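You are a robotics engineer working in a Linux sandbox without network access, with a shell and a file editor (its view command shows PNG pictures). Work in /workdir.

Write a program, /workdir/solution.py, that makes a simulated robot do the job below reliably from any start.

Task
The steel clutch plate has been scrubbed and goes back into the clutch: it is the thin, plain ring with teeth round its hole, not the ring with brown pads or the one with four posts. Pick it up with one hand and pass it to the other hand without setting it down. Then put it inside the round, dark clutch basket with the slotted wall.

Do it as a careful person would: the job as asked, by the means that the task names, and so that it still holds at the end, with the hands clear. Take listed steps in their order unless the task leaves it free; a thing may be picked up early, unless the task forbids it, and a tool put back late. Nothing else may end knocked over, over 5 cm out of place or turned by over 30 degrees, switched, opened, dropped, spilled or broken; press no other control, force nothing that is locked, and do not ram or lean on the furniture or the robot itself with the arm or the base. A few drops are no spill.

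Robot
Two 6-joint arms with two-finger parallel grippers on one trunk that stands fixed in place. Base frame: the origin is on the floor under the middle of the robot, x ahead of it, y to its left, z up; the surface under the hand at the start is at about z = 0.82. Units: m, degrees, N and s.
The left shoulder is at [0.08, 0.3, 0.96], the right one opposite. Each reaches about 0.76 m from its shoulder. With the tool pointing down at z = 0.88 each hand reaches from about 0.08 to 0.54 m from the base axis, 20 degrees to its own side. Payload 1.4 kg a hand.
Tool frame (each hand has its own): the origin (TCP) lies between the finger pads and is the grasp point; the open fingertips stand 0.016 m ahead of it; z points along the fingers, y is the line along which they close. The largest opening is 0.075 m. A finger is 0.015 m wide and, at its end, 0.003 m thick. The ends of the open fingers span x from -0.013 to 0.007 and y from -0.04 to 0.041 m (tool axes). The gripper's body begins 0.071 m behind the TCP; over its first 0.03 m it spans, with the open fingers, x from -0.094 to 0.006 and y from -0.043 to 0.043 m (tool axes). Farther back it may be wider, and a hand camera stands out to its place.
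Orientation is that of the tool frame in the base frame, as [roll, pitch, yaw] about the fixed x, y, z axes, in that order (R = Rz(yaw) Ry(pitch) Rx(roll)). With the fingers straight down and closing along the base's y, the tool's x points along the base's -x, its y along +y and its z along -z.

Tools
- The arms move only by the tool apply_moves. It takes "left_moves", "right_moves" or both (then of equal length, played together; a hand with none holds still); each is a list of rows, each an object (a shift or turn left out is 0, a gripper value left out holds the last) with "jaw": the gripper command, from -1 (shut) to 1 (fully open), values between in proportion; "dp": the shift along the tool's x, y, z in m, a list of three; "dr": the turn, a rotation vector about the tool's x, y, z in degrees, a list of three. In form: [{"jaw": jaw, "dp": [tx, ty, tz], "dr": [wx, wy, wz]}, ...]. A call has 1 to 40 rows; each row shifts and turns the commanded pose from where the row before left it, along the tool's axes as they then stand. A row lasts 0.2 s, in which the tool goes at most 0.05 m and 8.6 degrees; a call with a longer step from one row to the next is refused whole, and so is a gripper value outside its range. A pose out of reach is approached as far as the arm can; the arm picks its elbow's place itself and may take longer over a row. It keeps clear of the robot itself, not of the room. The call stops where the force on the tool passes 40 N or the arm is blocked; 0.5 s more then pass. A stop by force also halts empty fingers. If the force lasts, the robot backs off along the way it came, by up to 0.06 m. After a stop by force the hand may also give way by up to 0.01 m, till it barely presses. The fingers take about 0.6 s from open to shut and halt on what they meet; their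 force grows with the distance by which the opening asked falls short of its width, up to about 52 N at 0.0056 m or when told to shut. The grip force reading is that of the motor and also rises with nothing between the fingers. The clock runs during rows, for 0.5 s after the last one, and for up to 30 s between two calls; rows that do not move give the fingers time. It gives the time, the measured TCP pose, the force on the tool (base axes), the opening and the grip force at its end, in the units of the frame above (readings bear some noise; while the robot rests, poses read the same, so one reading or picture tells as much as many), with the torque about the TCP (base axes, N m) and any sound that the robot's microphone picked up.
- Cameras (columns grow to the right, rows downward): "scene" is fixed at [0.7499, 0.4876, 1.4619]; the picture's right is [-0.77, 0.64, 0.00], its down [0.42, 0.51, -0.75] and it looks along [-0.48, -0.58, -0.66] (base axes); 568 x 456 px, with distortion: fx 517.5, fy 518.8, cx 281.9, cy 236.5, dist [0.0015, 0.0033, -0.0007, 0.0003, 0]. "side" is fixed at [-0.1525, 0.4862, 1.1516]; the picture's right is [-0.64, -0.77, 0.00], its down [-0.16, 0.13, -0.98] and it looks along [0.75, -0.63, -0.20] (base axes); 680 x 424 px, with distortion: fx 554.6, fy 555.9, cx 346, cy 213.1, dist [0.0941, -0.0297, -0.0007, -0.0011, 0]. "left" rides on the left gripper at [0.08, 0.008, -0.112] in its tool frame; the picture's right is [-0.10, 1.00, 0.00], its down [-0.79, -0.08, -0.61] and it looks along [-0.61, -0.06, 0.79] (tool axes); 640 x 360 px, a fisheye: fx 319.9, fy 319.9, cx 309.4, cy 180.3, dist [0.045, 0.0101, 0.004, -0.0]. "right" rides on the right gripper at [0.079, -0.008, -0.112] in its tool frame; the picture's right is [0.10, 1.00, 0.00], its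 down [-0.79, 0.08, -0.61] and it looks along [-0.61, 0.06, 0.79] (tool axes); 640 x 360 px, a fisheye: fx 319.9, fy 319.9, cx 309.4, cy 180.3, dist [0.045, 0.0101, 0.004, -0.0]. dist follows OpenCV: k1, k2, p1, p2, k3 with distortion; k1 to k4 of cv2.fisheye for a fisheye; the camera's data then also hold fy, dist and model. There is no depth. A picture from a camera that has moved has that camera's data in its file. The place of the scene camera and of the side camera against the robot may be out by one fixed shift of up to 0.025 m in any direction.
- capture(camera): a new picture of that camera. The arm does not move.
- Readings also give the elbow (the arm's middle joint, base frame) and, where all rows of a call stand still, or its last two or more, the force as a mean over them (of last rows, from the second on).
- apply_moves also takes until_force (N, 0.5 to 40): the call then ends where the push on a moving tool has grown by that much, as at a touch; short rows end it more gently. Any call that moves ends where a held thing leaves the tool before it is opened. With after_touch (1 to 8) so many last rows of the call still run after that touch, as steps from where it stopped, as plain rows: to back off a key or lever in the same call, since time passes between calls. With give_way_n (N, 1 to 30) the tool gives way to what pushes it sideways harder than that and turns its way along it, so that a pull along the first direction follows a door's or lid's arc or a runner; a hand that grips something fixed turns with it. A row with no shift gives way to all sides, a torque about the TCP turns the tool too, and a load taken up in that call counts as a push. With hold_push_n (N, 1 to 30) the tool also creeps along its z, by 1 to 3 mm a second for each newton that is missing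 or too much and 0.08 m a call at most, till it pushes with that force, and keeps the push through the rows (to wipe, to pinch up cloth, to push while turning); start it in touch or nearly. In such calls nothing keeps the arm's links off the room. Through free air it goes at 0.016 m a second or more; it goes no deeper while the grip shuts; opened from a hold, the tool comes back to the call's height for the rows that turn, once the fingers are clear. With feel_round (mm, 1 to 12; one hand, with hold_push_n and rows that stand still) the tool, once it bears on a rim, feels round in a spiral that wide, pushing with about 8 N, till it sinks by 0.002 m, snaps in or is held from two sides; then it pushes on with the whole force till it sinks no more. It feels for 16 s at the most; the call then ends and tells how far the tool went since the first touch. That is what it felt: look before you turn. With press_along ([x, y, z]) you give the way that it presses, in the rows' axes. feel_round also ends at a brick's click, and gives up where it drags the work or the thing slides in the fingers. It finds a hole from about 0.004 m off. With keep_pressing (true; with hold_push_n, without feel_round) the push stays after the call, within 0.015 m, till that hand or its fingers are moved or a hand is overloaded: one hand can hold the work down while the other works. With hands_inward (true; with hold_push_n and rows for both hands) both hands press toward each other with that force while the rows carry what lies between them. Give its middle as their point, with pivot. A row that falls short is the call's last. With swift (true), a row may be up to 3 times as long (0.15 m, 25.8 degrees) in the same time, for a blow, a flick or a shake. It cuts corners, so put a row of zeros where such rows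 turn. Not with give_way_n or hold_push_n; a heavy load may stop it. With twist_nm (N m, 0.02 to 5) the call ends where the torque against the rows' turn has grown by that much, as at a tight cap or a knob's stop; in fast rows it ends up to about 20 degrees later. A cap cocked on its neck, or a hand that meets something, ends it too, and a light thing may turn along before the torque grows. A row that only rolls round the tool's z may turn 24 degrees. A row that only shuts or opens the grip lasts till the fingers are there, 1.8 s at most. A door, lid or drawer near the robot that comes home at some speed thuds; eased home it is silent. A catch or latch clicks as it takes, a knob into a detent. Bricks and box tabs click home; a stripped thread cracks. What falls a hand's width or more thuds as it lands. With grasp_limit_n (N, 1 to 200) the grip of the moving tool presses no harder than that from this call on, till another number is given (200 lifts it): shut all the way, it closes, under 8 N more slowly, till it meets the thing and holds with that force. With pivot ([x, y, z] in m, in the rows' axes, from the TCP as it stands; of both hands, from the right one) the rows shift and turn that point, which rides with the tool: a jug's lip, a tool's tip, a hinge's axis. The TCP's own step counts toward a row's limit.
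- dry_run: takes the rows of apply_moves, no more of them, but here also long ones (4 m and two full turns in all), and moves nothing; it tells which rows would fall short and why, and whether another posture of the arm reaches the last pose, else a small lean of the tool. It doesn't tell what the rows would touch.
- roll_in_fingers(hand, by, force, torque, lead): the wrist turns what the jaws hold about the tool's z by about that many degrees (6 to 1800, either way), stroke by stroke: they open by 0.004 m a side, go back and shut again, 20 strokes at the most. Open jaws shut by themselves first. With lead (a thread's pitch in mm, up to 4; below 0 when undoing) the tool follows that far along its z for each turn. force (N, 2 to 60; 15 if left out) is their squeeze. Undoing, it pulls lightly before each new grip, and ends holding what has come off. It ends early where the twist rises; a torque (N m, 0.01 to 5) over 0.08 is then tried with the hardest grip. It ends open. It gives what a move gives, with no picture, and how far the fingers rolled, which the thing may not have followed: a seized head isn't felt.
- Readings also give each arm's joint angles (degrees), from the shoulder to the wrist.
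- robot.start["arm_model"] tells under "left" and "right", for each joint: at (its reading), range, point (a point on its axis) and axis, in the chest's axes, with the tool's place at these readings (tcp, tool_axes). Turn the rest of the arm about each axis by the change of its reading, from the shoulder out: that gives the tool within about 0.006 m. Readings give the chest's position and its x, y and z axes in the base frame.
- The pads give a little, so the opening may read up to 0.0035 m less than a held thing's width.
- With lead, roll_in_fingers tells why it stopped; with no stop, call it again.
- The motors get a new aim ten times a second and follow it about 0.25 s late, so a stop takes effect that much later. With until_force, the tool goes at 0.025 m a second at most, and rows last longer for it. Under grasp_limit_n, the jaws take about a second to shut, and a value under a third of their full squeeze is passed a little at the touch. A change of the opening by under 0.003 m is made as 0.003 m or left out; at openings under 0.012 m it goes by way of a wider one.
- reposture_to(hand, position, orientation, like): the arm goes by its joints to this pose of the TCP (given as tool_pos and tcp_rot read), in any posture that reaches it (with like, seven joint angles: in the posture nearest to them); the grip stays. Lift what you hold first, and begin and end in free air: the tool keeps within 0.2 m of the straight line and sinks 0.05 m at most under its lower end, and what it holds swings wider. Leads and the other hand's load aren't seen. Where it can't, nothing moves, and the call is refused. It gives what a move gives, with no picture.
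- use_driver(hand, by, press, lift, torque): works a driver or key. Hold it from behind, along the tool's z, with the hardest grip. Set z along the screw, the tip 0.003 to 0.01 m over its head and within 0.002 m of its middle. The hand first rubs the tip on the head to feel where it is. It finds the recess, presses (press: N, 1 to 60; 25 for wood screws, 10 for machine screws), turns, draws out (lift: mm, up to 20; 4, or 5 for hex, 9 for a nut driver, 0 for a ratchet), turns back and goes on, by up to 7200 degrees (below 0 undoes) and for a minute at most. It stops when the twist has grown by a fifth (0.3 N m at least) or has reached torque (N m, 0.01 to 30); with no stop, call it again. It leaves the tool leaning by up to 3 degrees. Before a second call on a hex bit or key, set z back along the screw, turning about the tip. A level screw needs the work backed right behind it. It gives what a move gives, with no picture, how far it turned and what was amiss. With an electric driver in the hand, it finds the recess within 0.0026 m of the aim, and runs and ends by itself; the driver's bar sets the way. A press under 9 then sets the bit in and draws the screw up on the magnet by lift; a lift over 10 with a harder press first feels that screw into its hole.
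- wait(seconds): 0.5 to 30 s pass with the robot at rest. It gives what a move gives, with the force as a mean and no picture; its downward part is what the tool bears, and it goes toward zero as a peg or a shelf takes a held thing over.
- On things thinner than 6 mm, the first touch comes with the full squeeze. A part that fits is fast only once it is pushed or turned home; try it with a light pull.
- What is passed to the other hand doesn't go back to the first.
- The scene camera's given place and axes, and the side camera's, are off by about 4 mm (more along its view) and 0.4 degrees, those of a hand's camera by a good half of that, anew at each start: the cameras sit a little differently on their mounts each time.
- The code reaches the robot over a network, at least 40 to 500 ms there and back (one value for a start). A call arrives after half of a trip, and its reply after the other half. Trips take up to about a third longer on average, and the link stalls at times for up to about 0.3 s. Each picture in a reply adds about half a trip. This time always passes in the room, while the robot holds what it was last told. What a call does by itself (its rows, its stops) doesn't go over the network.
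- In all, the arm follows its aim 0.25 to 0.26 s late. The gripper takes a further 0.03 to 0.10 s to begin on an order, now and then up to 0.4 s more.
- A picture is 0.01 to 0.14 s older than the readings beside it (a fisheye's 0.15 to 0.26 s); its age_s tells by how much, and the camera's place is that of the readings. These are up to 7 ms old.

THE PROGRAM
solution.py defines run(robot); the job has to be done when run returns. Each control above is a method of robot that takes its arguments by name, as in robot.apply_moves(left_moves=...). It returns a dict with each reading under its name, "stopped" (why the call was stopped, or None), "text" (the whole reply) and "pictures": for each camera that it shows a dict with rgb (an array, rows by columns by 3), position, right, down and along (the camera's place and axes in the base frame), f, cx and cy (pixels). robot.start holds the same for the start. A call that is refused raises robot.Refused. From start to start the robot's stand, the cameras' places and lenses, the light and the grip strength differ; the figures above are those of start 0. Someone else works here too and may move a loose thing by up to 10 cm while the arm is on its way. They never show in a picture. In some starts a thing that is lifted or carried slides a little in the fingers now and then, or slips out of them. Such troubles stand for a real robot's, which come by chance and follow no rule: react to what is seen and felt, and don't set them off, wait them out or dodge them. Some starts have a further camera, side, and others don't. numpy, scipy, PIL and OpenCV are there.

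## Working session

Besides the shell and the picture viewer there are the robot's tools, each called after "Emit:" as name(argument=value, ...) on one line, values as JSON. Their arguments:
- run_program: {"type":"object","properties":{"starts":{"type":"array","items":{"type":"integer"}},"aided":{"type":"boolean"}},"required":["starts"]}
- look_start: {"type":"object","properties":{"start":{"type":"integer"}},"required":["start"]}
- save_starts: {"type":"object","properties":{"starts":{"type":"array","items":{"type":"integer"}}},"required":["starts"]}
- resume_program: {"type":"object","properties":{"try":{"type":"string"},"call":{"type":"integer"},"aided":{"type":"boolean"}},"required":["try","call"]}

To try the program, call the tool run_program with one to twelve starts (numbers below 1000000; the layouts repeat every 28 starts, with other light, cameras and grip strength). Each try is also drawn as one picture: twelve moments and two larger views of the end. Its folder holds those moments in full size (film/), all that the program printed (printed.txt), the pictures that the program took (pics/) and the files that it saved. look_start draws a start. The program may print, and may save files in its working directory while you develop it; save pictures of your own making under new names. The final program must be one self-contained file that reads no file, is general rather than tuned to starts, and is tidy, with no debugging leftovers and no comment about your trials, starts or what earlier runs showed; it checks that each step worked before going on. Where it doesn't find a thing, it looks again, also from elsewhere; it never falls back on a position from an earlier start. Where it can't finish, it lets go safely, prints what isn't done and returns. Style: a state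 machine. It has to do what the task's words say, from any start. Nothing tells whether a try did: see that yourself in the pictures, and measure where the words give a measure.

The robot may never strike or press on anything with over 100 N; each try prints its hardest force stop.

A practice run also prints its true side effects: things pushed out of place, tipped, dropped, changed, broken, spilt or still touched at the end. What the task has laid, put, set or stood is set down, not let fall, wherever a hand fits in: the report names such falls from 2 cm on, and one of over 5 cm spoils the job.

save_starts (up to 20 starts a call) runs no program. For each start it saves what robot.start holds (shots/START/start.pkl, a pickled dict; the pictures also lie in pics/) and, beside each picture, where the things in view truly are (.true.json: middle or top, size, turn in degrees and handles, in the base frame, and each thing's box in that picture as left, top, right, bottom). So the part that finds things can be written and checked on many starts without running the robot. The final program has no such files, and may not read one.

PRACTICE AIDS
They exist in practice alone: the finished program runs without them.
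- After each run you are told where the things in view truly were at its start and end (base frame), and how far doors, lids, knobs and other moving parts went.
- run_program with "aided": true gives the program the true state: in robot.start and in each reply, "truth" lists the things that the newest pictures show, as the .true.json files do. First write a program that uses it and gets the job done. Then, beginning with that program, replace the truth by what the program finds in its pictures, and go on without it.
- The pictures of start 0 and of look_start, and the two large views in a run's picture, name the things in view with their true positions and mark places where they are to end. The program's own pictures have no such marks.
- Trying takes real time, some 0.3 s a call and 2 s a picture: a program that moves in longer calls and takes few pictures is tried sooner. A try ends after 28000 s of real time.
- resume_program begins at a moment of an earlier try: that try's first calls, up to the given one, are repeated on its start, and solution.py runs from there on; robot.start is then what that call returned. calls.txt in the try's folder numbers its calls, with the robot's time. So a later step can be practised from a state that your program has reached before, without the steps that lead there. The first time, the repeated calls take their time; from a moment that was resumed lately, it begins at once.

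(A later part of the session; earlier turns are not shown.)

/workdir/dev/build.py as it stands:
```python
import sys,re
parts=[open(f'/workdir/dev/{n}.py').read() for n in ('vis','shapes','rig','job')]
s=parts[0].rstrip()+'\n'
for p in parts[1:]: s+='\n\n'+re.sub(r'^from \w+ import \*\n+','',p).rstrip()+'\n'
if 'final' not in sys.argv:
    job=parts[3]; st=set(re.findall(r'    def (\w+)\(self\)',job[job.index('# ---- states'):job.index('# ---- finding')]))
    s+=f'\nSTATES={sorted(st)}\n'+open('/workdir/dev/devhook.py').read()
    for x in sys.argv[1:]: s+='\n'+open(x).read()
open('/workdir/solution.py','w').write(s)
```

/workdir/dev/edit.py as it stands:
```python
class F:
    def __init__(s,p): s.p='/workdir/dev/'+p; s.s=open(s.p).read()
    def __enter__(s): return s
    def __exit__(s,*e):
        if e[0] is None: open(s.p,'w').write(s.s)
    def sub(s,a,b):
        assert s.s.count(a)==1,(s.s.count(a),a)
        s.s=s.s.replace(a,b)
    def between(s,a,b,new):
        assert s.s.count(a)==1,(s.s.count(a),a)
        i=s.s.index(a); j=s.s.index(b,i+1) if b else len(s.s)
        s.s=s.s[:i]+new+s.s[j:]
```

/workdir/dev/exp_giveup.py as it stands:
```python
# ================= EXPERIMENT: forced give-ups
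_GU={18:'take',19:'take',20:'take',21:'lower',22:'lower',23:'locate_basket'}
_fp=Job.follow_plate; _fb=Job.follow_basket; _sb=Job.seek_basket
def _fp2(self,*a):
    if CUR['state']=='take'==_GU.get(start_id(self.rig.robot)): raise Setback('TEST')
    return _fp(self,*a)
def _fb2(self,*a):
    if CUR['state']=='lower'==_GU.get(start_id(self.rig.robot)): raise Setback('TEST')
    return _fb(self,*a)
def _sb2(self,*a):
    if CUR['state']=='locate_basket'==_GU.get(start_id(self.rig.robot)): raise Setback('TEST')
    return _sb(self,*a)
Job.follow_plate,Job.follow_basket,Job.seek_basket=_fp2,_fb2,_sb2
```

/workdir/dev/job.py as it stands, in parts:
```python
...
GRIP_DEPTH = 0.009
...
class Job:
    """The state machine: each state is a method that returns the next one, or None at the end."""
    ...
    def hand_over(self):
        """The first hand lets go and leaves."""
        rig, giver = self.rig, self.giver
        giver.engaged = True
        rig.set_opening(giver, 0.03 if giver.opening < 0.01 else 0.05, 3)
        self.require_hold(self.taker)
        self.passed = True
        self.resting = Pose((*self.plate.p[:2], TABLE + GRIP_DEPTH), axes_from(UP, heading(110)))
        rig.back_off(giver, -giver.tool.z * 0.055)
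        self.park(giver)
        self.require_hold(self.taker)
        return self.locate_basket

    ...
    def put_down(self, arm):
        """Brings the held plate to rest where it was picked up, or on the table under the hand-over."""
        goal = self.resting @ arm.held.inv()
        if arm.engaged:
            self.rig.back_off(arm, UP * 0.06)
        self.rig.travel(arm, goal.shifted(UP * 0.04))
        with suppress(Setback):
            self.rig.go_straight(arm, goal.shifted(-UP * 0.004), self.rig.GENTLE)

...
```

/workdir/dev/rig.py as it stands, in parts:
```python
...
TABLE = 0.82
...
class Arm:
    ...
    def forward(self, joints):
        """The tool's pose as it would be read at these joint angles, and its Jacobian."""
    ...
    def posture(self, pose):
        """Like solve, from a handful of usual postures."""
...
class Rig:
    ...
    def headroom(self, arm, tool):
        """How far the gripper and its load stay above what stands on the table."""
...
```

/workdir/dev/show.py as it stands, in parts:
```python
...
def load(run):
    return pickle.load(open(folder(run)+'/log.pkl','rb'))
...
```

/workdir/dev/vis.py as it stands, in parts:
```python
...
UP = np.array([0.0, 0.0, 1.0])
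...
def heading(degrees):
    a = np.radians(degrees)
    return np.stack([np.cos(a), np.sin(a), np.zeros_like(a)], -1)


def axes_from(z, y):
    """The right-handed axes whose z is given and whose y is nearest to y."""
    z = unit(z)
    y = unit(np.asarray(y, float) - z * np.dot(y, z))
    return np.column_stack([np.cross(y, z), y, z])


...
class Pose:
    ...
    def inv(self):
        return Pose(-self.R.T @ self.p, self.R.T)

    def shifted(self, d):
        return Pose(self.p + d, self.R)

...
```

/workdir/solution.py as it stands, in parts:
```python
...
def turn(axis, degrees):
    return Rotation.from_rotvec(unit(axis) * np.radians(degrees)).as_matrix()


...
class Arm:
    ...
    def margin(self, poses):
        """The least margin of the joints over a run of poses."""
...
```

Emit:
run_program(starts=[18,19,20,21,22,23])

```text
start 18: the program ran to its end; ended at 88 s after 36 calls; force stops 0; side effects: none; picture: runs/018_start18/film.png
truly, at the start (base frame, m): steel clutch plate middle [0.52, 0.2, 0.931], turned 0.0 degrees; clutch basket top [0.48, -0.15, 0.825], turned 0.0 degrees; brake cable box middle [0.52, 0.2, 0.875], turned 90.0 degrees; clutch basket middle [0.48, -0.15, 0.84], turned 0.0 degrees; friction disc middle [0.578, 0.341, 0.828], turned 26.0 degrees; friction disc middle [0.578, 0.343, 0.825], turned 13.0 degrees; friction disc middle [0.578, 0.345, 0.822], turned 0.0 degrees; wash tray middle [0.618, -0.255, 0.847], turned 90.0 degrees; green nylon brush middle [0.598, -0.082, 0.83], turned 0.0 degrees; sprocket cover middle [0.611, -0.543, 0.834], turned 88.0 degrees; yellow wire brush middle [0.593, -0.039, 0.83], turned -8.0 degrees; red rag middle [0.628, 0.57, 0.823], its own corners [[0.532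, 0.436, 0.821], [0.75, 0.47, 0.821], [0.721, 0.704, 0.821], [0.498, 0.673, 0.821]], 99% lying open; clutch hub middle [0.718, 0.07, 0.837], turned 0.0 degrees
truly, at the end (base frame, m): steel clutch plate middle [0.52, 0.201, 0.931], turned 0.0 degrees; clutch basket top [0.48, -0.15, 0.825], turned 0.0 degrees; brake cable box middle [0.52, 0.2, 0.875], turned 90.0 degrees; friction disc middle [0.578, 0.341, 0.828], turned 26.0 degrees; friction disc middle [0.578, 0.343, 0.825], turned 13.0 degrees; friction disc middle [0.578, 0.345, 0.822], turned 0.0 degrees; clutch basket middle [0.48, -0.15, 0.84], turned 0.0 degrees; clutch hub middle [0.718, 0.07, 0.837], turned 0.0 degrees; yellow wire brush middle [0.593, -0.039, 0.83], turned -8.0 degrees; green nylon brush middle [0.598, -0.082, 0.83], turned 0.0 degrees; wash tray middle [0.618, -0.255, 0.847], turned 90.0 degrees; bolt dish middle [0.858, 0.21, 0.834], turned 0.0 degrees; clutch spring middle [0.853, 0.105, 0.835], turned 0.0 degrees; clutch bolt middle [0.875, 0.225, 0.828], turned -2.0 degrees; oil dish middle [0.778, -0.07, 0.838], turned 0.0 degrees; red rag middle [0.628, 0.57, 0.823], its own corners [[0.532, 0.436, 0.821], [0.75, 0.47, 0.821], [0.721, 0.704, 0.821], [0.498, 0.673, 0.821]], 99% lying open
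survey locate_plate pinch offer take [Setback: TEST.] regroup offer take [Setback: TEST.] regroup offer take [Setback: TEST.] regroup offer take [Setback: TEST.] give_up [Not done: the plate has not been passed to the other hand or put in the basket.]

start 19: the program ran to its end; ended at 71 s after 37 calls; force stops 0; side effects: none; picture: runs/018_start19/film.png
truly, at the start (base frame, m): steel clutch plate middle [0.57, 0.2, 0.931], turned 0.0 degrees; clutch basket top [0.53, -0.15, 0.825], turned 0.0 degrees; brake cable box middle [0.57, 0.2, 0.875], turned 90.0 degrees; clutch basket middle [0.53, -0.15, 0.84], turned 0.0 degrees; friction disc middle [0.628, 0.341, 0.828], turned 26.0 degrees; friction disc middle [0.628, 0.343, 0.825], turned 13.0 degrees; friction disc middle [0.628, 0.345, 0.822], turned 0.0 degrees; right workbench drawer middle [0.571, -0.277, 0.678], slid to 0.0 (shut 0.0, open 0.545); wash tray middle [0.668, -0.255, 0.847], turned 90.0 degrees; green nylon brush middle [0.648, -0.082, 0.83], turned 0.0 degrees; sprocket cover middle [0.661, -0.543, 0.834], turned 88.0 degrees; yellow wire brush middle [0.643, -0.039, 0.83], turned -8.0 degrees; red rag middle [0.678, 0.57, 0.823], its own corners [[0.582, 0.436, 0.821], [0.8, 0.47, 0.821], [0.771, 0.704, 0.821], [0.548, 0.673, 0.821]], 99% lying open; clutch hub middle [0.768, 0.07, 0.837], turned 0.0 degrees
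truly, at the end (base frame, m): steel clutch plate middle [0.568, 0.196, 0.931], turned -2.0 degrees; clutch basket top [0.53, -0.15, 0.825], turned 0.0 degrees; brake cable box middle [0.57, 0.2, 0.875], turned 90.0 degrees; friction disc middle [0.628, 0.341, 0.828], turned 26.0 degrees; friction disc middle [0.628, 0.343, 0.825], turned 13.0 degrees; friction disc middle [0.628, 0.345, 0.822], turned 0.0 degrees; clutch basket middle [0.53, -0.15, 0.84], turned 0.0 degrees; yellow wire brush middle [0.643, -0.039, 0.83], turned -8.0 degrees; green nylon brush middle [0.648, -0.082, 0.83], turned 0.0 degrees; clutch hub middle [0.768, 0.07, 0.837], turned 0.0 degrees; red rag middle [0.678, 0.57, 0.823], its own corners [[0.582, 0.436, 0.821], [0.8, 0.47, 0.821], [0.771, 0.704, 0.821], [0.548, 0.673, 0.821]], 99% lying open; wash tray middle [0.668, -0.255, 0.847], turned 90.0 degrees; bolt dish middle [0.908, 0.21, 0.834], turned 0.0 degrees; clutch bolt middle [0.925, 0.225, 0.828], turned -2.0 degrees; clutch bolt middle [0.925, 0.195, 0.828], turned 18.0 degrees; clutch spring middle [0.903, 0.105, 0.835], turned 0.0 degrees
truly, parts that move: right workbench drawer slides from 0 (shut) to 545 (open) mm: 0 at the start, 0 to 0 on the way, 0 at the end
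survey locate_plate pinch offer take [Setback: TEST.] regroup offer take [Setback: TEST.] regroup offer take [Setback: TEST.] regroup offer take [Setback: TEST.] give_up [Not done: the plate has not been passed to the other hand or put in the basket.]

start 20: the program ran to its end; ended at 70 s after 39 calls; force stops 0; side effects: none; picture: runs/018_start20/film.png
truly, at the start (base frame, m): steel clutch plate middle [0.52, 0.25, 0.931], turned 0.0 degrees; clutch basket top [0.48, -0.1, 0.825], turned 0.0 degrees; brake cable box middle [0.52, 0.25, 0.875], turned 90.0 degrees; clutch basket middle [0.48, -0.1, 0.84], turned 0.0 degrees; wash tray middle [0.618, -0.205, 0.847], turned 90.0 degrees; sprocket cover middle [0.611, -0.493, 0.834], turned 88.0 degrees; friction disc middle [0.578, 0.391, 0.828], turned 26.0 degrees; friction disc middle [0.578, 0.393, 0.825], turned 13.0 degrees; friction disc middle [0.578, 0.395, 0.822], turned 0.0 degrees; green nylon brush middle [0.598, -0.032, 0.83], turned 0.0 degrees; yellow wire brush middle [0.593, 0.011, 0.83], turned -8.0 degrees
truly, at the end (base frame, m): steel clutch plate middle [0.519, 0.247, 0.931], turned 0.0 degrees; clutch basket top [0.48, -0.1, 0.825], turned 0.0 degrees; brake cable box middle [0.52, 0.25, 0.875], turned 90.0 degrees; friction disc middle [0.578, 0.391, 0.828], turned 26.0 degrees; friction disc middle [0.578, 0.393, 0.825], turned 13.0 degrees; friction disc middle [0.578, 0.395, 0.822], turned 0.0 degrees; clutch basket middle [0.48, -0.1, 0.84], turned 0.0 degrees; clutch hub middle [0.718, 0.12, 0.837], turned 0.0 degrees; yellow wire brush middle [0.593, 0.011, 0.83], turned -8.0 degrees; green nylon brush middle [0.598, -0.032, 0.83], turned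 0.0 degrees; wash tray middle [0.618, -0.205, 0.847], turned 90.0 degrees; clutch bolt middle [0.839, 0.245, 0.828], turned 8.0 degrees; clutch bolt middle [0.839, 0.275, 0.828], turned -12.0 degrees; bolt dish middle [0.858, 0.26, 0.834], turned 0.0 degrees; clutch spring middle [0.853, 0.155, 0.835], turned 0.0 degrees; red rag middle [0.628, 0.62, 0.823], its own corners [[0.532, 0.486, 0.821], [0.75, 0.52, 0.821], [0.721, 0.754, 0.821], [0.498, 0.723, 0.821]], 99% lying open
survey locate_plate pinch offer take [Setback: TEST.] regroup offer take [Setback: TEST.] regroup offer take [Setback: TEST.] regroup offer take [Setback: TEST.] give_up [Not done: the plate has not been passed to the other hand or put in the basket.]

start 21: the program ran to its end; ended at 140 s after 59 calls; force stops 0; side effects: steel plate is still touched; picture: runs/018_start21/film.png
truly, at the start (base frame, m): steel clutch plate middle [0.52, 0.2, 0.931], turned 0.0 degrees; clutch basket top [0.48, -0.15, 0.825], turned 0.0 degrees; brake cable box middle [0.52, 0.2, 0.875], turned 90.0 degrees; clutch basket middle [0.48, -0.15, 0.84], turned 0.0 degrees; friction disc middle [0.578, 0.341, 0.828], turned 26.0 degrees; friction disc middle [0.578, 0.343, 0.825], turned 13.0 degrees; friction disc middle [0.578, 0.345, 0.822], turned 0.0 degrees; wash tray middle [0.618, -0.255, 0.847], turned 90.0 degrees; green nylon brush middle [0.598, -0.082, 0.83], turned 0.0 degrees; sprocket cover middle [0.611, -0.543, 0.834], turned 88.0 degrees; yellow wire brush middle [0.593, -0.039, 0.83], turned -8.0 degrees; red rag middle [0.628, 0.57, 0.823], its own corners [[0.532, 0.436, 0.821], [0.75, 0.47, 0.821], [0.721, 0.704, 0.821], [0.498, 0.673, 0.821]], 99% lying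 open; clutch hub middle [0.718, 0.07, 0.837], turned 0.0 degrees; clutch bolt middle [0.839, 0.225, 0.828], turned -12.0 degrees
truly, at the end (base frame, m): steel clutch plate middle [0.478, -0.145, 0.91], turned 51.0 degrees; clutch basket top [0.48, -0.15, 0.825], turned 0.0 degrees; clutch basket middle [0.48, -0.15, 0.84], turned 0.0 degrees; green nylon brush middle [0.598, -0.082, 0.83], turned 0.0 degrees; yellow wire brush middle [0.593, -0.039, 0.83], turned -8.0 degrees; wash tray middle [0.618, -0.255, 0.847], turned 90.0 degrees; brake cable box middle [0.52, 0.2, 0.875], turned 90.0 degrees; oil dish middle [0.778, -0.07, 0.838], turned 0.0 degrees; friction disc middle [0.578, 0.341, 0.828], turned 26.0 degrees; friction disc middle [0.578, 0.343, 0.825], turned 13.0 degrees; friction disc middle [0.578, 0.345, 0.822], turned 0.0 degrees; clutch hub middle [0.718, 0.07, 0.837], turned 0.0 degrees; purple-label oil bottle middle [0.878, -0.19, 0.919], turned -90.0 degrees; red cap middle [0.878, -0.19, 1.01], turned -90.0 degrees; clutch spring middle [0.861, 0.003, 0.835], turned 0.0 degrees; clutch spring middle [0.853, 0.037, 0.835], turned 0.0 degrees
survey locate_plate pinch offer take hand_over locate_basket lower [Setback: TEST.] regroup locate_basket lower [Setback: TEST.] regroup locate_basket lower [Setback: TEST.] regroup locate_basket lower [Setback: TEST.] give_up [Not done: the plate has not been put in the basket.]

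start 22: the program ran to its end; ended at 132 s after 62 calls; force stops 0; side effects: steel plate is still touched; picture: runs/018_start22/film.png
truly, at the start (base frame, m): steel clutch plate middle [0.57, 0.2, 0.931], turned 0.0 degrees; clutch basket top [0.53, -0.15, 0.825], turned 0.0 degrees; brake cable box middle [0.57, 0.2, 0.875], turned 90.0 degrees; clutch basket middle [0.53, -0.15, 0.84], turned 0.0 degrees; friction disc middle [0.628, 0.341, 0.828], turned 26.0 degrees; friction disc middle [0.628, 0.343, 0.825], turned 13.0 degrees; friction disc middle [0.628, 0.345, 0.822], turned 0.0 degrees; wash tray middle [0.668, -0.255, 0.847], turned 90.0 degrees; green nylon brush middle [0.648, -0.082, 0.83], turned 0.0 degrees; sprocket cover middle [0.661, -0.543, 0.834], turned 88.0 degrees; yellow wire brush middle [0.643, -0.039, 0.83], turned -8.0 degrees; red rag middle [0.678, 0.57, 0.823], its own corners [[0.582, 0.436, 0.821], [0.8, 0.47, 0.821], [0.771, 0.704, 0.821], [0.548, 0.673, 0.821]], 99% lying open; clutch hub middle [0.768, 0.07, 0.837], turned 0.0 degrees
truly, at the end (base frame, m): steel clutch plate middle [0.524, -0.143, 0.912], turned 60.0 degrees; clutch basket top [0.53, -0.15, 0.825], turned 0.0 degrees; clutch basket middle [0.53, -0.15, 0.84], turned 0.0 degrees; green nylon brush middle [0.648, -0.082, 0.83], turned 0.0 degrees; yellow wire brush middle [0.643, -0.039, 0.83], turned -8.0 degrees; wash tray middle [0.668, -0.255, 0.847], turned 90.0 degrees; brake cable box middle [0.57, 0.2, 0.875], turned 90.0 degrees; oil dish middle [0.828, -0.07, 0.838], turned 0.0 degrees; clutch hub middle [0.768, 0.07, 0.837], turned 0.0 degrees; friction disc middle [0.628, 0.341, 0.828], turned 26.0 degrees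; friction disc middle [0.628, 0.343, 0.825], turned 13.0 degrees; friction disc middle [0.628, 0.345, 0.822], turned 0.0 degrees; purple-label oil bottle middle [0.928, -0.19, 0.919], turned -90.0 degrees; red cap middle [0.928, -0.19, 1.01], turned -90.0 degrees; clutch spring middle [0.911, 0.003, 0.835], turned 0.0 degrees; clutch spring middle [0.903, 0.037, 0.835], turned 0.0 degrees
survey locate_plate pinch offer take hand_over locate_basket lower [Setback: TEST.] regroup locate_basket lower [Setback: TEST.] regroup locate_basket lower [Setback: TEST.] regroup locate_basket lower [Setback: TEST.] give_up [Not done: the plate has not been put in the basket.]

start 23: the program ran to its end; ended at 84 s after 47 calls; force stops 0; side effects: steel plate is still touched; picture: runs/018_start23/film.png
truly, at the start (base frame, m): steel clutch plate middle [0.52, 0.25, 0.931], turned 0.0 degrees; clutch basket top [0.48, -0.1, 0.825], turned 0.0 degrees; brake cable box middle [0.52, 0.25, 0.875], turned 90.0 degrees; clutch basket middle [0.48, -0.1, 0.84], turned 0.0 degrees; wash tray middle [0.618, -0.205, 0.847], turned 90.0 degrees; sprocket cover middle [0.611, -0.493, 0.834], turned 88.0 degrees; friction disc middle [0.578, 0.391, 0.828], turned 26.0 degrees; friction disc middle [0.578, 0.393, 0.825], turned 13.0 degrees; friction disc middle [0.578, 0.395, 0.822], turned 0.0 degrees; green nylon brush middle [0.598, -0.032, 0.83], turned 0.0 degrees; yellow wire brush middle [0.593, 0.011, 0.83], turned -8.0 degrees
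truly, at the end (base frame, m): steel clutch plate middle [0.414, 0.016, 1.022], turned -17.0 degrees; clutch basket top [0.48, -0.1, 0.825], turned 0.0 degrees; clutch basket middle [0.48, -0.1, 0.84], turned 0.0 degrees; brake cable box middle [0.52, 0.25, 0.875], turned 90.0 degrees; yellow wire brush middle [0.593, 0.011, 0.83], turned -8.0 degrees; green nylon brush middle [0.598, -0.032, 0.83], turned 0.0 degrees; friction disc middle [0.578, 0.391, 0.828], turned 26.0 degrees; friction disc middle [0.578, 0.393, 0.825], turned 13.0 degrees; friction disc middle [0.578, 0.395, 0.822], turned 0.0 degrees; wash tray middle [0.618, -0.205, 0.847], turned 90.0 degrees; clutch hub middle [0.718, 0.12, 0.837], turned 0.0 degrees; oil dish middle [0.778, -0.02, 0.838], turned 0.0 degrees
survey locate_plate pinch offer take hand_over locate_basket [Setback: TEST.] regroup locate_basket [Setback: TEST.] regroup locate_basket [Setback: TEST.] regroup locate_basket [Setback: TEST.] give_up [Not done: the plate has not been put in the basket.]
```

```bash
cd /workdir/dev; tail -8 ../runs/018_start23/trace.txt | cut -c1-160;  cat > t18.py <<'EOF'
from show import *
class R: 
    start=pickle.load(open('/workdir/shots/23/start.pkl','rb'))
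j=Job(R); L=load('18:23'); arm=j.taker
m=[m for m in L['moves'] if m[0]=='right'][-1]; arm.joints=m[2]; arm.read=arm.forward(m[2])[0]; print(m[2].round())
j.rig.box=Pose((.52,.25,.93))
f=[f for f in L['fits'] if f[2]=='Plate' and f[3] is not None][-1]; d=L['views'][f[0]]
arm.held=Pose(*d['tool']).inv()@Pose(*f[3]); arm.held=Pose(arm.held.p,axes_from(-arm.held.z*np.sign(arm.held.z[2]),(0,arm.held.p[1],0))); print(arm.held.p,arm.held.R.round(2))
for h in range(0,360,30):
    g=Pose((.42,.02,TABLE+GRIP_DEPTH),axes_from(UP,heading(h)))@arm.held.inv()
    print(h,[round(arm.posture(g.shifted(UP*z))[1]) for z in (0,.04,.07,.1)],round(j.rig.headroom(arm,g.shifted(UP*.04)),3), round(j.rig.headroom(arm,arm.tool),3))
EOF
python3 t18.py
```

```text
Setback: TEST.
== regroup
#46 t82.1 r n2 [ 429.  -18. 1018.]  F[-4. -3. -4.] w0.031 g58.6 JAW
#47 t83.7 l n3 [ 340.  300. 1009.] err [ 0.1 -0.2 -0.4] 0.2 F[-1. -0. -2.] w0.05 g0.1
== locate_basket
Setback: TEST.
== give_up
Not done: the plate has not been put in the basket.
[34. 28. 63. 61. 84. 12.]
[-0.0045  0.0395  0.0056] [[-1.   -0.    0.01]
 [ 0.    1.    0.  ]
 [-0.01  0.   -1.  ]]
0 [-13, -13, -13, -13] -0.026 0.112
30 [21, 21, 17, 10] -0.026 0.112
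60 [26, 18, 12, 5] -0.026 0.112
90 [19, 10, 2, -90] -0.026 0.112
120 [8, -90, -90, -90] -0.026 0.112
150 [-90, -90, -90, -90] -0.026 0.112
180 [-90, -90, -90, -90] -0.026 0.112
210 [-90, -90, -90, -90] -0.026 0.112
240 [12, 1, -90, -90] -0.026 0.112
270 [-14, -14, -14, -14] -0.026 0.112
300 [-44, -44, -44, -44] -0.026 0.112
330 [-47, -47, -47, -47] -0.026 0.112
```

```bash
cd /workdir/dev; python3 - <<'EOF'
from edit import F
with F('job.py') as f:
    f.sub('''        goal = self.resting @ arm.held.inv()
        if arm.engaged:
''','''        goals = [self.resting @ Pose(R=turn(UP, spin)) @ arm.held.inv() for spin in range(0, 360, 20)]
        goal = next((goal for goal in goals if arm.margin([goal, goal.shifted(UP * 0.07)]) > 1), goals[0])
        if arm.engaged:
''')
    f.sub('''Pose((*self.plate.p[:2], TABLE + GRIP_DEPTH), axes_from(UP, heading(110)))''','''Pose((*self.plate.p[:2], TABLE + GRIP_DEPTH))''')
EOF
python3 build.py exp_base.py exp_giveup.py; python3 -c "import ast;ast.parse(open('/workdir/solution.py').read())"
```

```text
(no output)
```

Emit:
run_program(starts=[18,21,22,23])

```text
start 18: the program ran to its end; ended at 90 s after 37 calls; force stops 0; side effects: none; picture: runs/019_start18/film.png
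truly, at the start (base frame, m): steel clutch plate middle [0.52, 0.2, 0.931], turned 0.0 degrees; clutch basket top [0.48, -0.15, 0.825], turned 0.0 degrees; brake cable box middle [0.52, 0.2, 0.875], turned 90.0 degrees; clutch basket middle [0.48, -0.15, 0.84], turned 0.0 degrees; friction disc middle [0.578, 0.341, 0.828], turned 26.0 degrees; friction disc middle [0.578, 0.343, 0.825], turned 13.0 degrees; friction disc middle [0.578, 0.345, 0.822], turned 0.0 degrees; wash tray middle [0.618, -0.255, 0.847], turned 90.0 degrees; green nylon brush middle [0.598, -0.082, 0.83], turned 0.0 degrees; sprocket cover middle [0.611, -0.543, 0.834], turned 88.0 degrees; yellow wire brush middle [0.593, -0.039, 0.83], turned -8.0 degrees; red rag middle [0.628, 0.57, 0.823], its own corners [[0.532, 0.436, 0.821], [0.75, 0.47, 0.821], [0.721, 0.704, 0.821], [0.498, 0.673, 0.821]], 99% lying open; clutch hub middle [0.718, 0.07, 0.837], turned 0.0 degrees
truly, at the end (base frame, m): steel clutch plate middle [0.519, 0.2, 0.931], turned 0.0 degrees; clutch basket top [0.48, -0.15, 0.825], turned 0.0 degrees; brake cable box middle [0.52, 0.2, 0.875], turned 90.0 degrees; friction disc middle [0.578, 0.341, 0.828], turned 26.0 degrees; friction disc middle [0.578, 0.343, 0.825], turned 13.0 degrees; friction disc middle [0.578, 0.345, 0.822], turned 0.0 degrees; clutch basket middle [0.48, -0.15, 0.84], turned 0.0 degrees; yellow wire brush middle [0.593, -0.039, 0.83], turned -8.0 degrees; green nylon brush middle [0.598, -0.082, 0.83], turned 0.0 degrees; clutch hub middle [0.718, 0.07, 0.837], turned 0.0 degrees; wash tray middle [0.618, -0.255, 0.847], turned 90.0 degrees; clutch spring middle [0.853, 0.105, 0.835], turned 0.0 degrees; bolt dish middle [0.858, 0.21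, 0.834], turned 0.0 degrees; oil dish middle [0.778, -0.07, 0.838], turned 0.0 degrees; red rag middle [0.628, 0.57, 0.823], its own corners [[0.532, 0.436, 0.821], [0.75, 0.47, 0.821], [0.721, 0.704, 0.821], [0.498, 0.673, 0.821]], 99% lying open; clutch bolt middle [0.875, 0.225, 0.828], turned -2.0 degrees
survey locate_plate pinch offer take [Setback: TEST.] regroup offer take [Setback: TEST.] regroup offer take [Setback: TEST.] regroup offer take [Setback: TEST.] give_up [Not done: the plate has not been passed to the other hand or put in the basket.]

start 21: the program ran to its end; ended at 151 s after 66 calls; force stops 0; side effects: none; picture: runs/019_start21/film.png
truly, at the start (base frame, m): steel clutch plate middle [0.52, 0.2, 0.931], turned 0.0 degrees; clutch basket top [0.48, -0.15, 0.825], turned 0.0 degrees; brake cable box middle [0.52, 0.2, 0.875], turned 90.0 degrees; clutch basket middle [0.48, -0.15, 0.84], turned 0.0 degrees; friction disc middle [0.578, 0.341, 0.828], turned 26.0 degrees; friction disc middle [0.578, 0.343, 0.825], turned 13.0 degrees; friction disc middle [0.578, 0.345, 0.822], turned 0.0 degrees; wash tray middle [0.618, -0.255, 0.847], turned 90.0 degrees; green nylon brush middle [0.598, -0.082, 0.83], turned 0.0 degrees; sprocket cover middle [0.611, -0.543, 0.834], turned 88.0 degrees; yellow wire brush middle [0.593, -0.039, 0.83], turned -8.0 degrees; red rag middle [0.628, 0.57, 0.823], its own corners [[0.532, 0.436, 0.821], [0.75, 0.47, 0.821], [0.721, 0.704, 0.821], [0.498, 0.673, 0.821]], 99% lying open; clutch hub middle [0.718, 0.07, 0.837], turned 0.0 degrees; clutch bolt middle [0.839, 0.225, 0.828], turned -12.0 degrees
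truly, at the end (base frame, m): steel clutch plate middle [0.45, -0.089, 0.851], turned -8.0 degrees; clutch basket top [0.48, -0.151, 0.825], turned 0.0 degrees; clutch basket middle [0.48, -0.151, 0.84], turned 0.0 degrees; green nylon brush middle [0.598, -0.082, 0.83], turned 0.0 degrees; yellow wire brush middle [0.593, -0.039, 0.83], turned -8.0 degrees; wash tray middle [0.618, -0.255, 0.847], turned 90.0 degrees; brake cable box middle [0.52, 0.2, 0.875], turned 90.0 degrees; friction disc middle [0.578, 0.341, 0.828], turned 26.0 degrees; friction disc middle [0.578, 0.343, 0.825], turned 13.0 degrees; friction disc middle [0.578, 0.345, 0.822], turned 0.0 degrees; clutch hub middle [0.718, 0.07, 0.837], turned 0.0 degrees; oil dish middle [0.778, -0.07, 0.838], turned 0.0 degrees; purple-label oil bottle middle [0.878, -0.19, 0.919], turned -90.0 degrees; red cap middle [0.878, -0.19, 1.01], turned -90.0 degrees; clutch spring middle [0.861, 0.003, 0.835], turned 0.0 degrees; clutch spring middle [0.853, 0.037, 0.835], turned 0.0 degrees
survey locate_plate pinch offer take hand_over locate_basket lower [Setback: TEST.] regroup locate_basket lower [Setback: TEST.] regroup locate_basket lower [Setback: TEST.] regroup locate_basket lower [Setback: TEST.] give_up [STOP stopped in row 24 (right hand): the held thing left the tool; the commanded pose is now the measured one []] [Not done: the plate has not been put in the basket.]

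start 22: the program ran to its end; ended at 149 s after 62 calls; force stops 0; side effects: none; picture: runs/019_start22/film.png
truly, at the start (base frame, m): steel clutch plate middle [0.57, 0.2, 0.931], turned 0.0 degrees; clutch basket top [0.53, -0.15, 0.825], turned 0.0 degrees; brake cable box middle [0.57, 0.2, 0.875], turned 90.0 degrees; clutch basket middle [0.53, -0.15, 0.84], turned 0.0 degrees; friction disc middle [0.628, 0.341, 0.828], turned 26.0 degrees; friction disc middle [0.628, 0.343, 0.825], turned 13.0 degrees; friction disc middle [0.628, 0.345, 0.822], turned 0.0 degrees; wash tray middle [0.668, -0.255, 0.847], turned 90.0 degrees; green nylon brush middle [0.648, -0.082, 0.83], turned 0.0 degrees; sprocket cover middle [0.661, -0.543, 0.834], turned 88.0 degrees; yellow wire brush middle [0.643, -0.039, 0.83], turned -8.0 degrees; red rag middle [0.678, 0.57, 0.823], its own corners [[0.582, 0.436, 0.821], [0.8, 0.47, 0.821], [0.771, 0.704, 0.821], [0.548, 0.673, 0.821]], 99% lying open; clutch hub middle [0.768, 0.07, 0.837], turned 0.0 degrees
truly, at the end (base frame, m): steel clutch plate middle [0.425, 0.022, 0.821], turned -98.0 degrees; clutch basket top [0.53, -0.15, 0.825], turned 0.0 degrees; clutch basket middle [0.53, -0.15, 0.84], turned 0.0 degrees; brake cable box middle [0.57, 0.2, 0.875], turned 90.0 degrees; yellow wire brush middle [0.643, -0.039, 0.83], turned -8.0 degrees; green nylon brush middle [0.648, -0.082, 0.83], turned 0.0 degrees; friction disc middle [0.628, 0.341, 0.828], turned 26.0 degrees; friction disc middle [0.628, 0.343, 0.825], turned 13.0 degrees; friction disc middle [0.628, 0.345, 0.822], turned 0.0 degrees; clutch hub middle [0.768, 0.07, 0.837], turned 0.0 degrees; wash tray middle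 [0.668, -0.255, 0.847], turned 90.0 degrees; oil dish middle [0.828, -0.07, 0.838], turned 0.0 degrees
survey locate_plate pinch offer take hand_over locate_basket lower [Setback: TEST.] regroup locate_basket lower [Setback: TEST.] regroup locate_basket lower [Setback: TEST.] regroup locate_basket lower [Setback: TEST.] give_up [Not done: the plate has not been put in the basket.]

start 23: the program ran to its end; ended at 91 s after 48 calls; force stops 0; side effects: none; picture: runs/019_start23/film.png
truly, at the start (base frame, m): steel clutch plate middle [0.52, 0.25, 0.931], turned 0.0 degrees; clutch basket top [0.48, -0.1, 0.825], turned 0.0 degrees; brake cable box middle [0.52, 0.25, 0.875], turned 90.0 degrees; clutch basket middle [0.48, -0.1, 0.84], turned 0.0 degrees; wash tray middle [0.618, -0.205, 0.847], turned 90.0 degrees; sprocket cover middle [0.611, -0.493, 0.834], turned 88.0 degrees; friction disc middle [0.578, 0.391, 0.828], turned 26.0 degrees; friction disc middle [0.578, 0.393, 0.825], turned 13.0 degrees; friction disc middle [0.578, 0.395, 0.822], turned 0.0 degrees; green nylon brush middle [0.598, -0.032, 0.83], turned 0.0 degrees; yellow wire brush middle [0.593, 0.011, 0.83], turned -8.0 degrees
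truly, at the end (base frame, m): steel clutch plate middle [0.42, 0.024, 0.821], turned -36.0 degrees; clutch basket top [0.481, -0.104, 0.825], turned 1.0 degrees; clutch basket middle [0.481, -0.104, 0.84], turned 1.0 degrees; yellow wire brush middle [0.593, 0.011, 0.83], turned -8.0 degrees; green nylon brush middle [0.598, -0.032, 0.83], turned 0.0 degrees; brake cable box middle [0.52, 0.25, 0.875], turned 90.0 degrees; wash tray middle [0.618, -0.205, 0.847], turned 90.0 degrees; friction disc middle [0.578, 0.391, 0.828], turned 26.0 degrees; friction disc middle [0.578, 0.393, 0.825], turned 13.0 degrees; friction disc middle [0.578, 0.395, 0.822], turned 0.0 degrees; clutch hub middle [0.718, 0.12, 0.837], turned 0.0 degrees; oil dish middle [0.778, -0.02, 0.838], turned 0.0 degrees
survey locate_plate pinch offer take hand_over locate_basket [Setback: TEST.] regroup locate_basket [Setback: TEST.] regroup locate_basket [Setback: TEST.] regroup locate_basket [Setback: TEST.] give_up [Not done: the plate has not been put in the basket.]
```

```bash
cd /workdir; cut -c1-170 runs/019_start21/trace.txt | sed -n '/== hand_over/,$p'; ls runs/019_start21/film; cat runs/019_start21/printed.txt | cut -c1-300 | tail -3
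```

```text
== hand_over
#40 t67.5 l n3 [379.  43. 966.]  F[ 2.  0. -2.] w0.0301 g0.0 JAW
#41 t69.3 l n5 [351.  87. 976.] err [ 3.4 -1.4  8. ] 2.1 F[ 3. -2. -3.] w0.0301 g0.1
#42 t75.6 l n27 [ 337.  300. 1010.] err [-3.3  0.3  1.4] 0.9 F[ 4. -1.  3.] w0.0301 g0.1
== locate_basket
#43 t78.8 r n11 [418. -78. 951.] err [2.3 1.  0.1] 0.6 F[-3. -2.  0.] w0.0291 g49.9
  v11 Basket [ 490.2 -153.7  818. ] lean 0.8 sup [0.73 1.  ] plate-in-basket [-77.7 115.  126.8] tilt 10.5
== lower
#46 t87.6 r n29 [ 515. -156.  933.] err [-1.4  1.2 -2.1] 0.6 F[3. 2. 0.] w0.0291 g49.9
Setback: TEST.
== regroup
#47 t88.8 r n2 [ 515. -156.  933.]  F[3. 2. 1.] w0.0291 g49.9 JAW
#48 t90.2 l n2 [ 337.  301. 1010.]  F[ 4. -0.  2.] w0.0503 g0.0 JAW
#49 t91.6 l n3 [ 340.  300. 1008.] err [-0.9 -0.5 -0.8] 0.2 F[ 2. -0.  2.] w0.0503 g0.0
== locate_basket
#50 t99.0 r n32 [420. -84. 952.] err [ 0.  -1.8  0.7] 0.7 F[-6. -4. -4.] w0.0291 g50.0
  v12 Basket [ 486.9 -150.6  816.9] lean 0.2 sup [0.75 0.98] plate-in-basket [-73.1 106.3 128.6] tilt 11.1
== lower
#53 t107.8 r n29 [ 515. -154.  934.] err [ 0.4  0.2 -1.9] 0.6 F[ 4.  3. -0.] w0.029 g49.1
Setback: TEST.
== regroup
#54 t109.0 r n2 [ 515. -154.  934.]  F[4. 3. 0.] w0.029 g48.5 JAW
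#55 t110.5 l n3 [ 340.  300. 1008.] err [-0.2  0.2 -1.1] 0.3 F[-4. -0. -2.] w0.0503 g0.1
== locate_basket
#56 t117.9 r n32 [419. -81. 953.] err [ 0.9 -2.   1.1] 0.7 F[-1. -1. -0.] w0.0286 g47.2
  v13 Basket [ 487.5 -150.2  816.9] lean 0.2 sup [0.74 1.  ] plate-in-basket [-75.  108.  129.3] tilt 10.8
== lower
#59 t126.6 r n29 [ 514. -152.  934.] err [-0.6  1.8 -1. ] 0.7 F[ 4.  4. -0.] w0.0286 g47.5
Setback: TEST.
== regroup
#60 t127.8 r n2 [ 514. -152.  934.]  F[ 4.  4. -0.] w0.0286 g47.1 JAW
#61 t129.2 l n3 [ 341.  300. 1011.] err [ 0.6 -0.5  1.8] 0.4 F[2. 0. 2.] w0.0503 g0.0
== locate_basket
#62 t136.0 r n29 [418. -81. 952.] err [ 0.3 -1.3  0.4] 0.8 F[-4. -4. -4.] w0.0286 g47.5
  v14 Basket [ 487.5 -151.1  816.9] lean 0.1 sup [0.74 1.  ] plate-in-basket [-75.4 109.5 128.2] tilt 10.8
== lower
#65 t144.7 r n29 [ 514. -153.  933.] err [-0.3  1.5 -2.4] 0.9 F[-1. -0. -2.] w0.0285 g47.0
Setback: TEST.
== give_up
  STOP stopped in row 24 (right hand): the held thing left the tool; the commanded pose is now the measured one []
#66 t150.8 r n63 [ 467. -120.  938.] err [  73.6 -124.3   62.1] 114.4 F[3. 3. 1.] w0.0 g37.1
Not done: the plate has not been put in the basket.
00_0s.png
01_6s.png
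02_25s.png
03_33s.png
04_46s.png
05_57s.png
06_69s.png
07_88s.png
08_108s.png
09_118s.png
10_136s.png
11_151s.png
survey locate_plate pinch offer take hand_over locate_basket lower [Setback: TEST.] regroup locate_basket lower [Setback: TEST.] regroup locate_basket lower [Setback: TEST.] regroup locate_basket lower [Setback: TEST.] give_up [STOP stopped in row 24 (right hand): the held thing left the tool; the c
```

View /workdir/runs/019_start21/film.png

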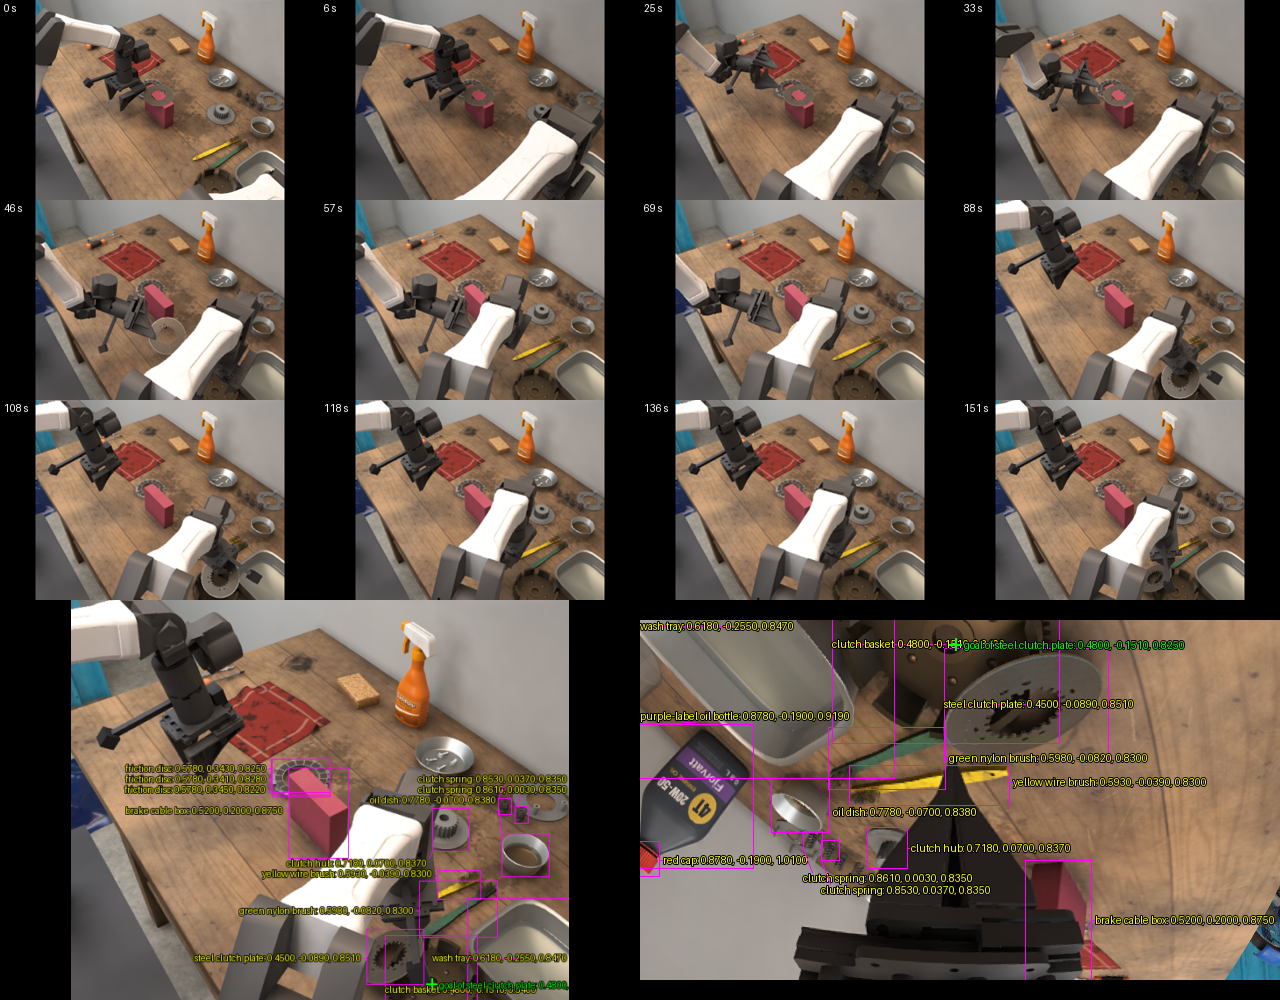

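```bash
cd /workdir/dev; cat > t19.py <<'EOF'
import sys,glob,re,numpy as np
for d in sorted(sum([glob.glob(f'/workdir/runs/{int(a):03d}_*') for a in sys.argv[1:]],[])):
    T=open(d+'/trace.txt').read()
    if '== hand_over' not in T: continue
    pre,post=T.split('== hand_over',1); post=post.split('== release')[0]
    def pl(t):
        out=[]
        for m in re.finditer(r'intool \[(.*?)\] n \[(.*?)\]',t):
            p=np.array(m[1].split(),float); n=np.array(m[2].split(),float)
            zc=p[2]+(n[0]*p[0]+n[1]*p[1])/n[2]
            out.append((p[0],zc,np.degrees(np.arcsin(n[0])),np.degrees(np.arcsin(n[1]))))
        return out
    a=pl(pre)[-1]; b=pl(post)
    w=[float(x) for x in re.findall(r' r n\d+ .* w([\d.]+) g',post)]; w0=re.findall(r' r n\d+ .* w([\d.]+) g([\d.]+)',pre)[-1]
    f=lambda q:'x%5.1f z%4.1f a%3.0f/%3.0f'%q
    print(d[-12:].lstrip('s/'),f(a),'|',f(b[0]) if b else '','|',f(b[-1]) if b else '','| w',w0[0][2:],'%.1f %.1f'%(w[0]*1e3,w[-1]*1e3),'g',w0[1])
EOF
python3 t19.py 11 15 16 19
```

```text
011_start18 x -5.0 z 6.9 a  0/ -1 | x -5.4 z 8.6 a -3/ -1 | x -4.7 z 6.4 a -3/  1 | w 0304 29.1 29.1 g 51.5
011_start19 x -3.2 z 6.2 a  0/ -0 | x -6.3 z 7.6 a  1/ -1 | x -6.6 z 5.8 a  1/  0 | w 0316 30.7 30.7 g 55.6
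011_start20 x -3.8 z 8.0 a -1/ -1 | x  2.7 z 8.4 a-10/  4 | x  2.2 z 7.4 a -9/  5 | w 032 29.1 29.1 g 51.1
011_start21 x -4.6 z 6.8 a  0/  0 | x -1.9 z 8.5 a -6/  3 | x -1.2 z 5.1 a -6/  5 | w 0301 29.5 29.3 g 49.6
011_start22 x -3.9 z 7.2 a -0/ -1 | x -4.9 z 8.9 a -0/ -0 | x -5.4 z 6.2 a -1/  1 | w 0317 31.7 31.2 g 49.6
011_start23 x -1.5 z 6.6 a -1/ -0 | x -5.2 z 7.0 a  1/  0 | x -4.5 z 3.7 a -0/  1 | w 03 29.5 29.5 g 57.9
011_start24 x -4.7 z 5.5 a -1/ -1 | x -3.4 z 5.4 a -3/ -0 | x -1.0 z 3.1 a -3/  1 | w 0305 29.7 29.7 g 51.6
011_start25 x -4.3 z 5.1 a  0/  0 | x -3.3 z 4.9 a -0/  1 | x -3.0 z 5.1 a -1/  1 | w 0295 29.4 29.4 g 54.0
011_start26 x -3.0 z 7.3 a -0/ -0 | x -5.2 z 7.5 a  1/  1 | x -4.9 z 6.3 a  1/  1 | w 0322 32.1 32.1 g 57.6
011_start27 x -3.4 z 6.1 a -1/  1 | x -0.7 z 7.2 a -4/  2 | x -1.0 z 6.8 a -6/  2 | w 0302 29.5 29.5 g 50.3
015_start200 x -3.3 z 5.4 a  0/  1 | x -9.2 z 7.8 a -1/  1 | x -8.7 z 6.2 a -1/  2 | w 0304 30.4 30.4 g 50.9
015_start201 x -5.9 z 4.9 a -1/ -1 | x -3.2 z 6.0 a -1/ -1 | x -2.6 z 2.8 a -2/  0 | w 0299 29.1 29.1 g 56.0
015_start202 x -4.2 z 7.2 a -2/ -1 | x  0.8 z 6.1 a -9/  3 | x  0.9 z 4.8 a -7/  3 | w 031 29.5 29.5 g 58.0
015_start203 x -3.0 z 6.8 a  0/ -1 | x -4.1 z 8.9 a  0/ -1 | x -4.0 z 6.9 a -1/  1 | w 0294 29.3 29.3 g 60.2
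015_start204 x -2.6 z 7.1 a -0/ -0 | x -6.3 z 8.0 a  1/  1 | x -6.2 z 5.1 a  1/  2 | w 0363 32.8 32.8 g 52.3
015_start205 x -1.5 z 8.9 a -1/ -0 | x  0.3 z10.0 a  0/  3 | x  0.6 z 7.9 a -0/  4 | w 0294 29.1 29.1 g 53.7
015_start206 x -3.0 z 6.4 a -0/  1 | x  0.9 z 5.9 a -3/  1 | x  0.6 z 6.4 a -2/ -0 | w 0293 29.1 29.1 g 53.8
015_start207 x -1.0 z 5.5 a -1/ -1 | x -1.8 z 3.5 a -2/  1 | x -1.4 z 4.1 a -2/  1 | w 0289 28.9 28.9 g 58.5
015_start208 x -2.7 z 5.3 a -1/ -0 | x -3.5 z 7.4 a -1/ -0 | x -1.9 z 5.0 a -1/  1 | w 0296 29.6 29.6 g 52.3
015_start209 x -4.8 z 6.0 a  1/ -0 | x -2.5 z 5.3 a -1/  1 | x -1.1 z 4.8 a -0/  1 | w 0304 29.8 29.8 g 50.3
015_start210 x -4.0 z 6.7 a -1/ -1 | x  2.3 z 8.4 a-10/  4 | x  2.5 z 6.2 a-10/  5 | w 0319 29.0 29.0 g 55.6
015_start211 x -3.8 z 5.6 a -0/  0 | x -8.1 z 6.6 a  3/  1 | x -8.0 z 4.6 a  2/  2 | w 0319 30.8 30.8 g 57.1
016_start0 x -3.2 z 7.1 a -1/  1 | x -7.9 z 9.4 a -1/ -1 | x -4.6 z 2.1 a -3/  3 | w 0308 29.5 29.5 g 51.2
016_start1 x -5.3 z 5.2 a -0/  1 | x  0.3 z 6.8 a -4/  3 | x  0.3 z 5.9 a -3/  4 | w 0315 29.1 29.1 g 51.1
016_start10 x -1.7 z 8.0 a  0/ -1 | x -5.0 z 8.6 a -1/ -1 | x -4.0 z 6.4 a -5/  1 | w 0289 28.9 28.9 g 54.4
016_start11 x -2.6 z 5.6 a -0/ -0 | x -6.1 z 5.5 a -7/  7 | x -6.1 z 5.2 a -6/  7 | w 0333 29.4 29.4 g 58.9
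016_start2 x -2.3 z 5.7 a -1/ -1 | x -5.3 z 5.9 a -1/  0 | x -5.1 z 4.1 a -1/  1 | w 0323 31.0 31.0 g 52.4
016_start3 x -2.0 z 7.9 a -1/ -1 | x -2.4 z 9.4 a -1/ -2 | x -1.9 z 7.2 a  2/  1 | w 0295 29.5 29.5 g 57.1
016_start4 x -4.1 z 7.9 a -0/ -1 | x  0.3 z 8.1 a -6/  5 | x  0.4 z 7.0 a -5/  6 | w 0316 29.3 28.9 g 50.8
016_start5 x -4.8 z 5.7 a -0/ -0 | x -5.2 z 5.8 a  1/  0 | x -5.5 z 3.4 a  1/  1 | w 0325 32.5 32.2 g 55.9
016_start6 x -4.1 z 7.8 a  1/  1 | x -2.9 z10.0 a -0/ -1 | x -2.5 z 7.5 a -1/  0 | w 0299 29.3 29.3 g 58.5
016_start7 x -3.2 z 7.9 a  1/ -0 | x -3.5 z 8.2 a -5/ -0 | x -1.8 z 3.9 a -6/  2 | w 0293 29.2 29.2 g 59.8
016_start8 x -5.0 z 8.8 a -1/ -1 | x -1.9 z 8.8 a -3/  1 | x -0.2 z 7.1 a -2/  1 | w 0304 29.6 29.6 g 51.2
019_start21 x -2.7 z 6.4 a -0/  0 |  |  | w 0306 29.1 0.0 g 50.0
019_start22 x -3.0 z 8.8 a  0/ -1 |  |  | w 0321 32.1 51.3 g 49.5
019_start23 x -3.0 z 6.7 a -1/  0 |  |  | w 031 30.7 51.0 g 58.7
```

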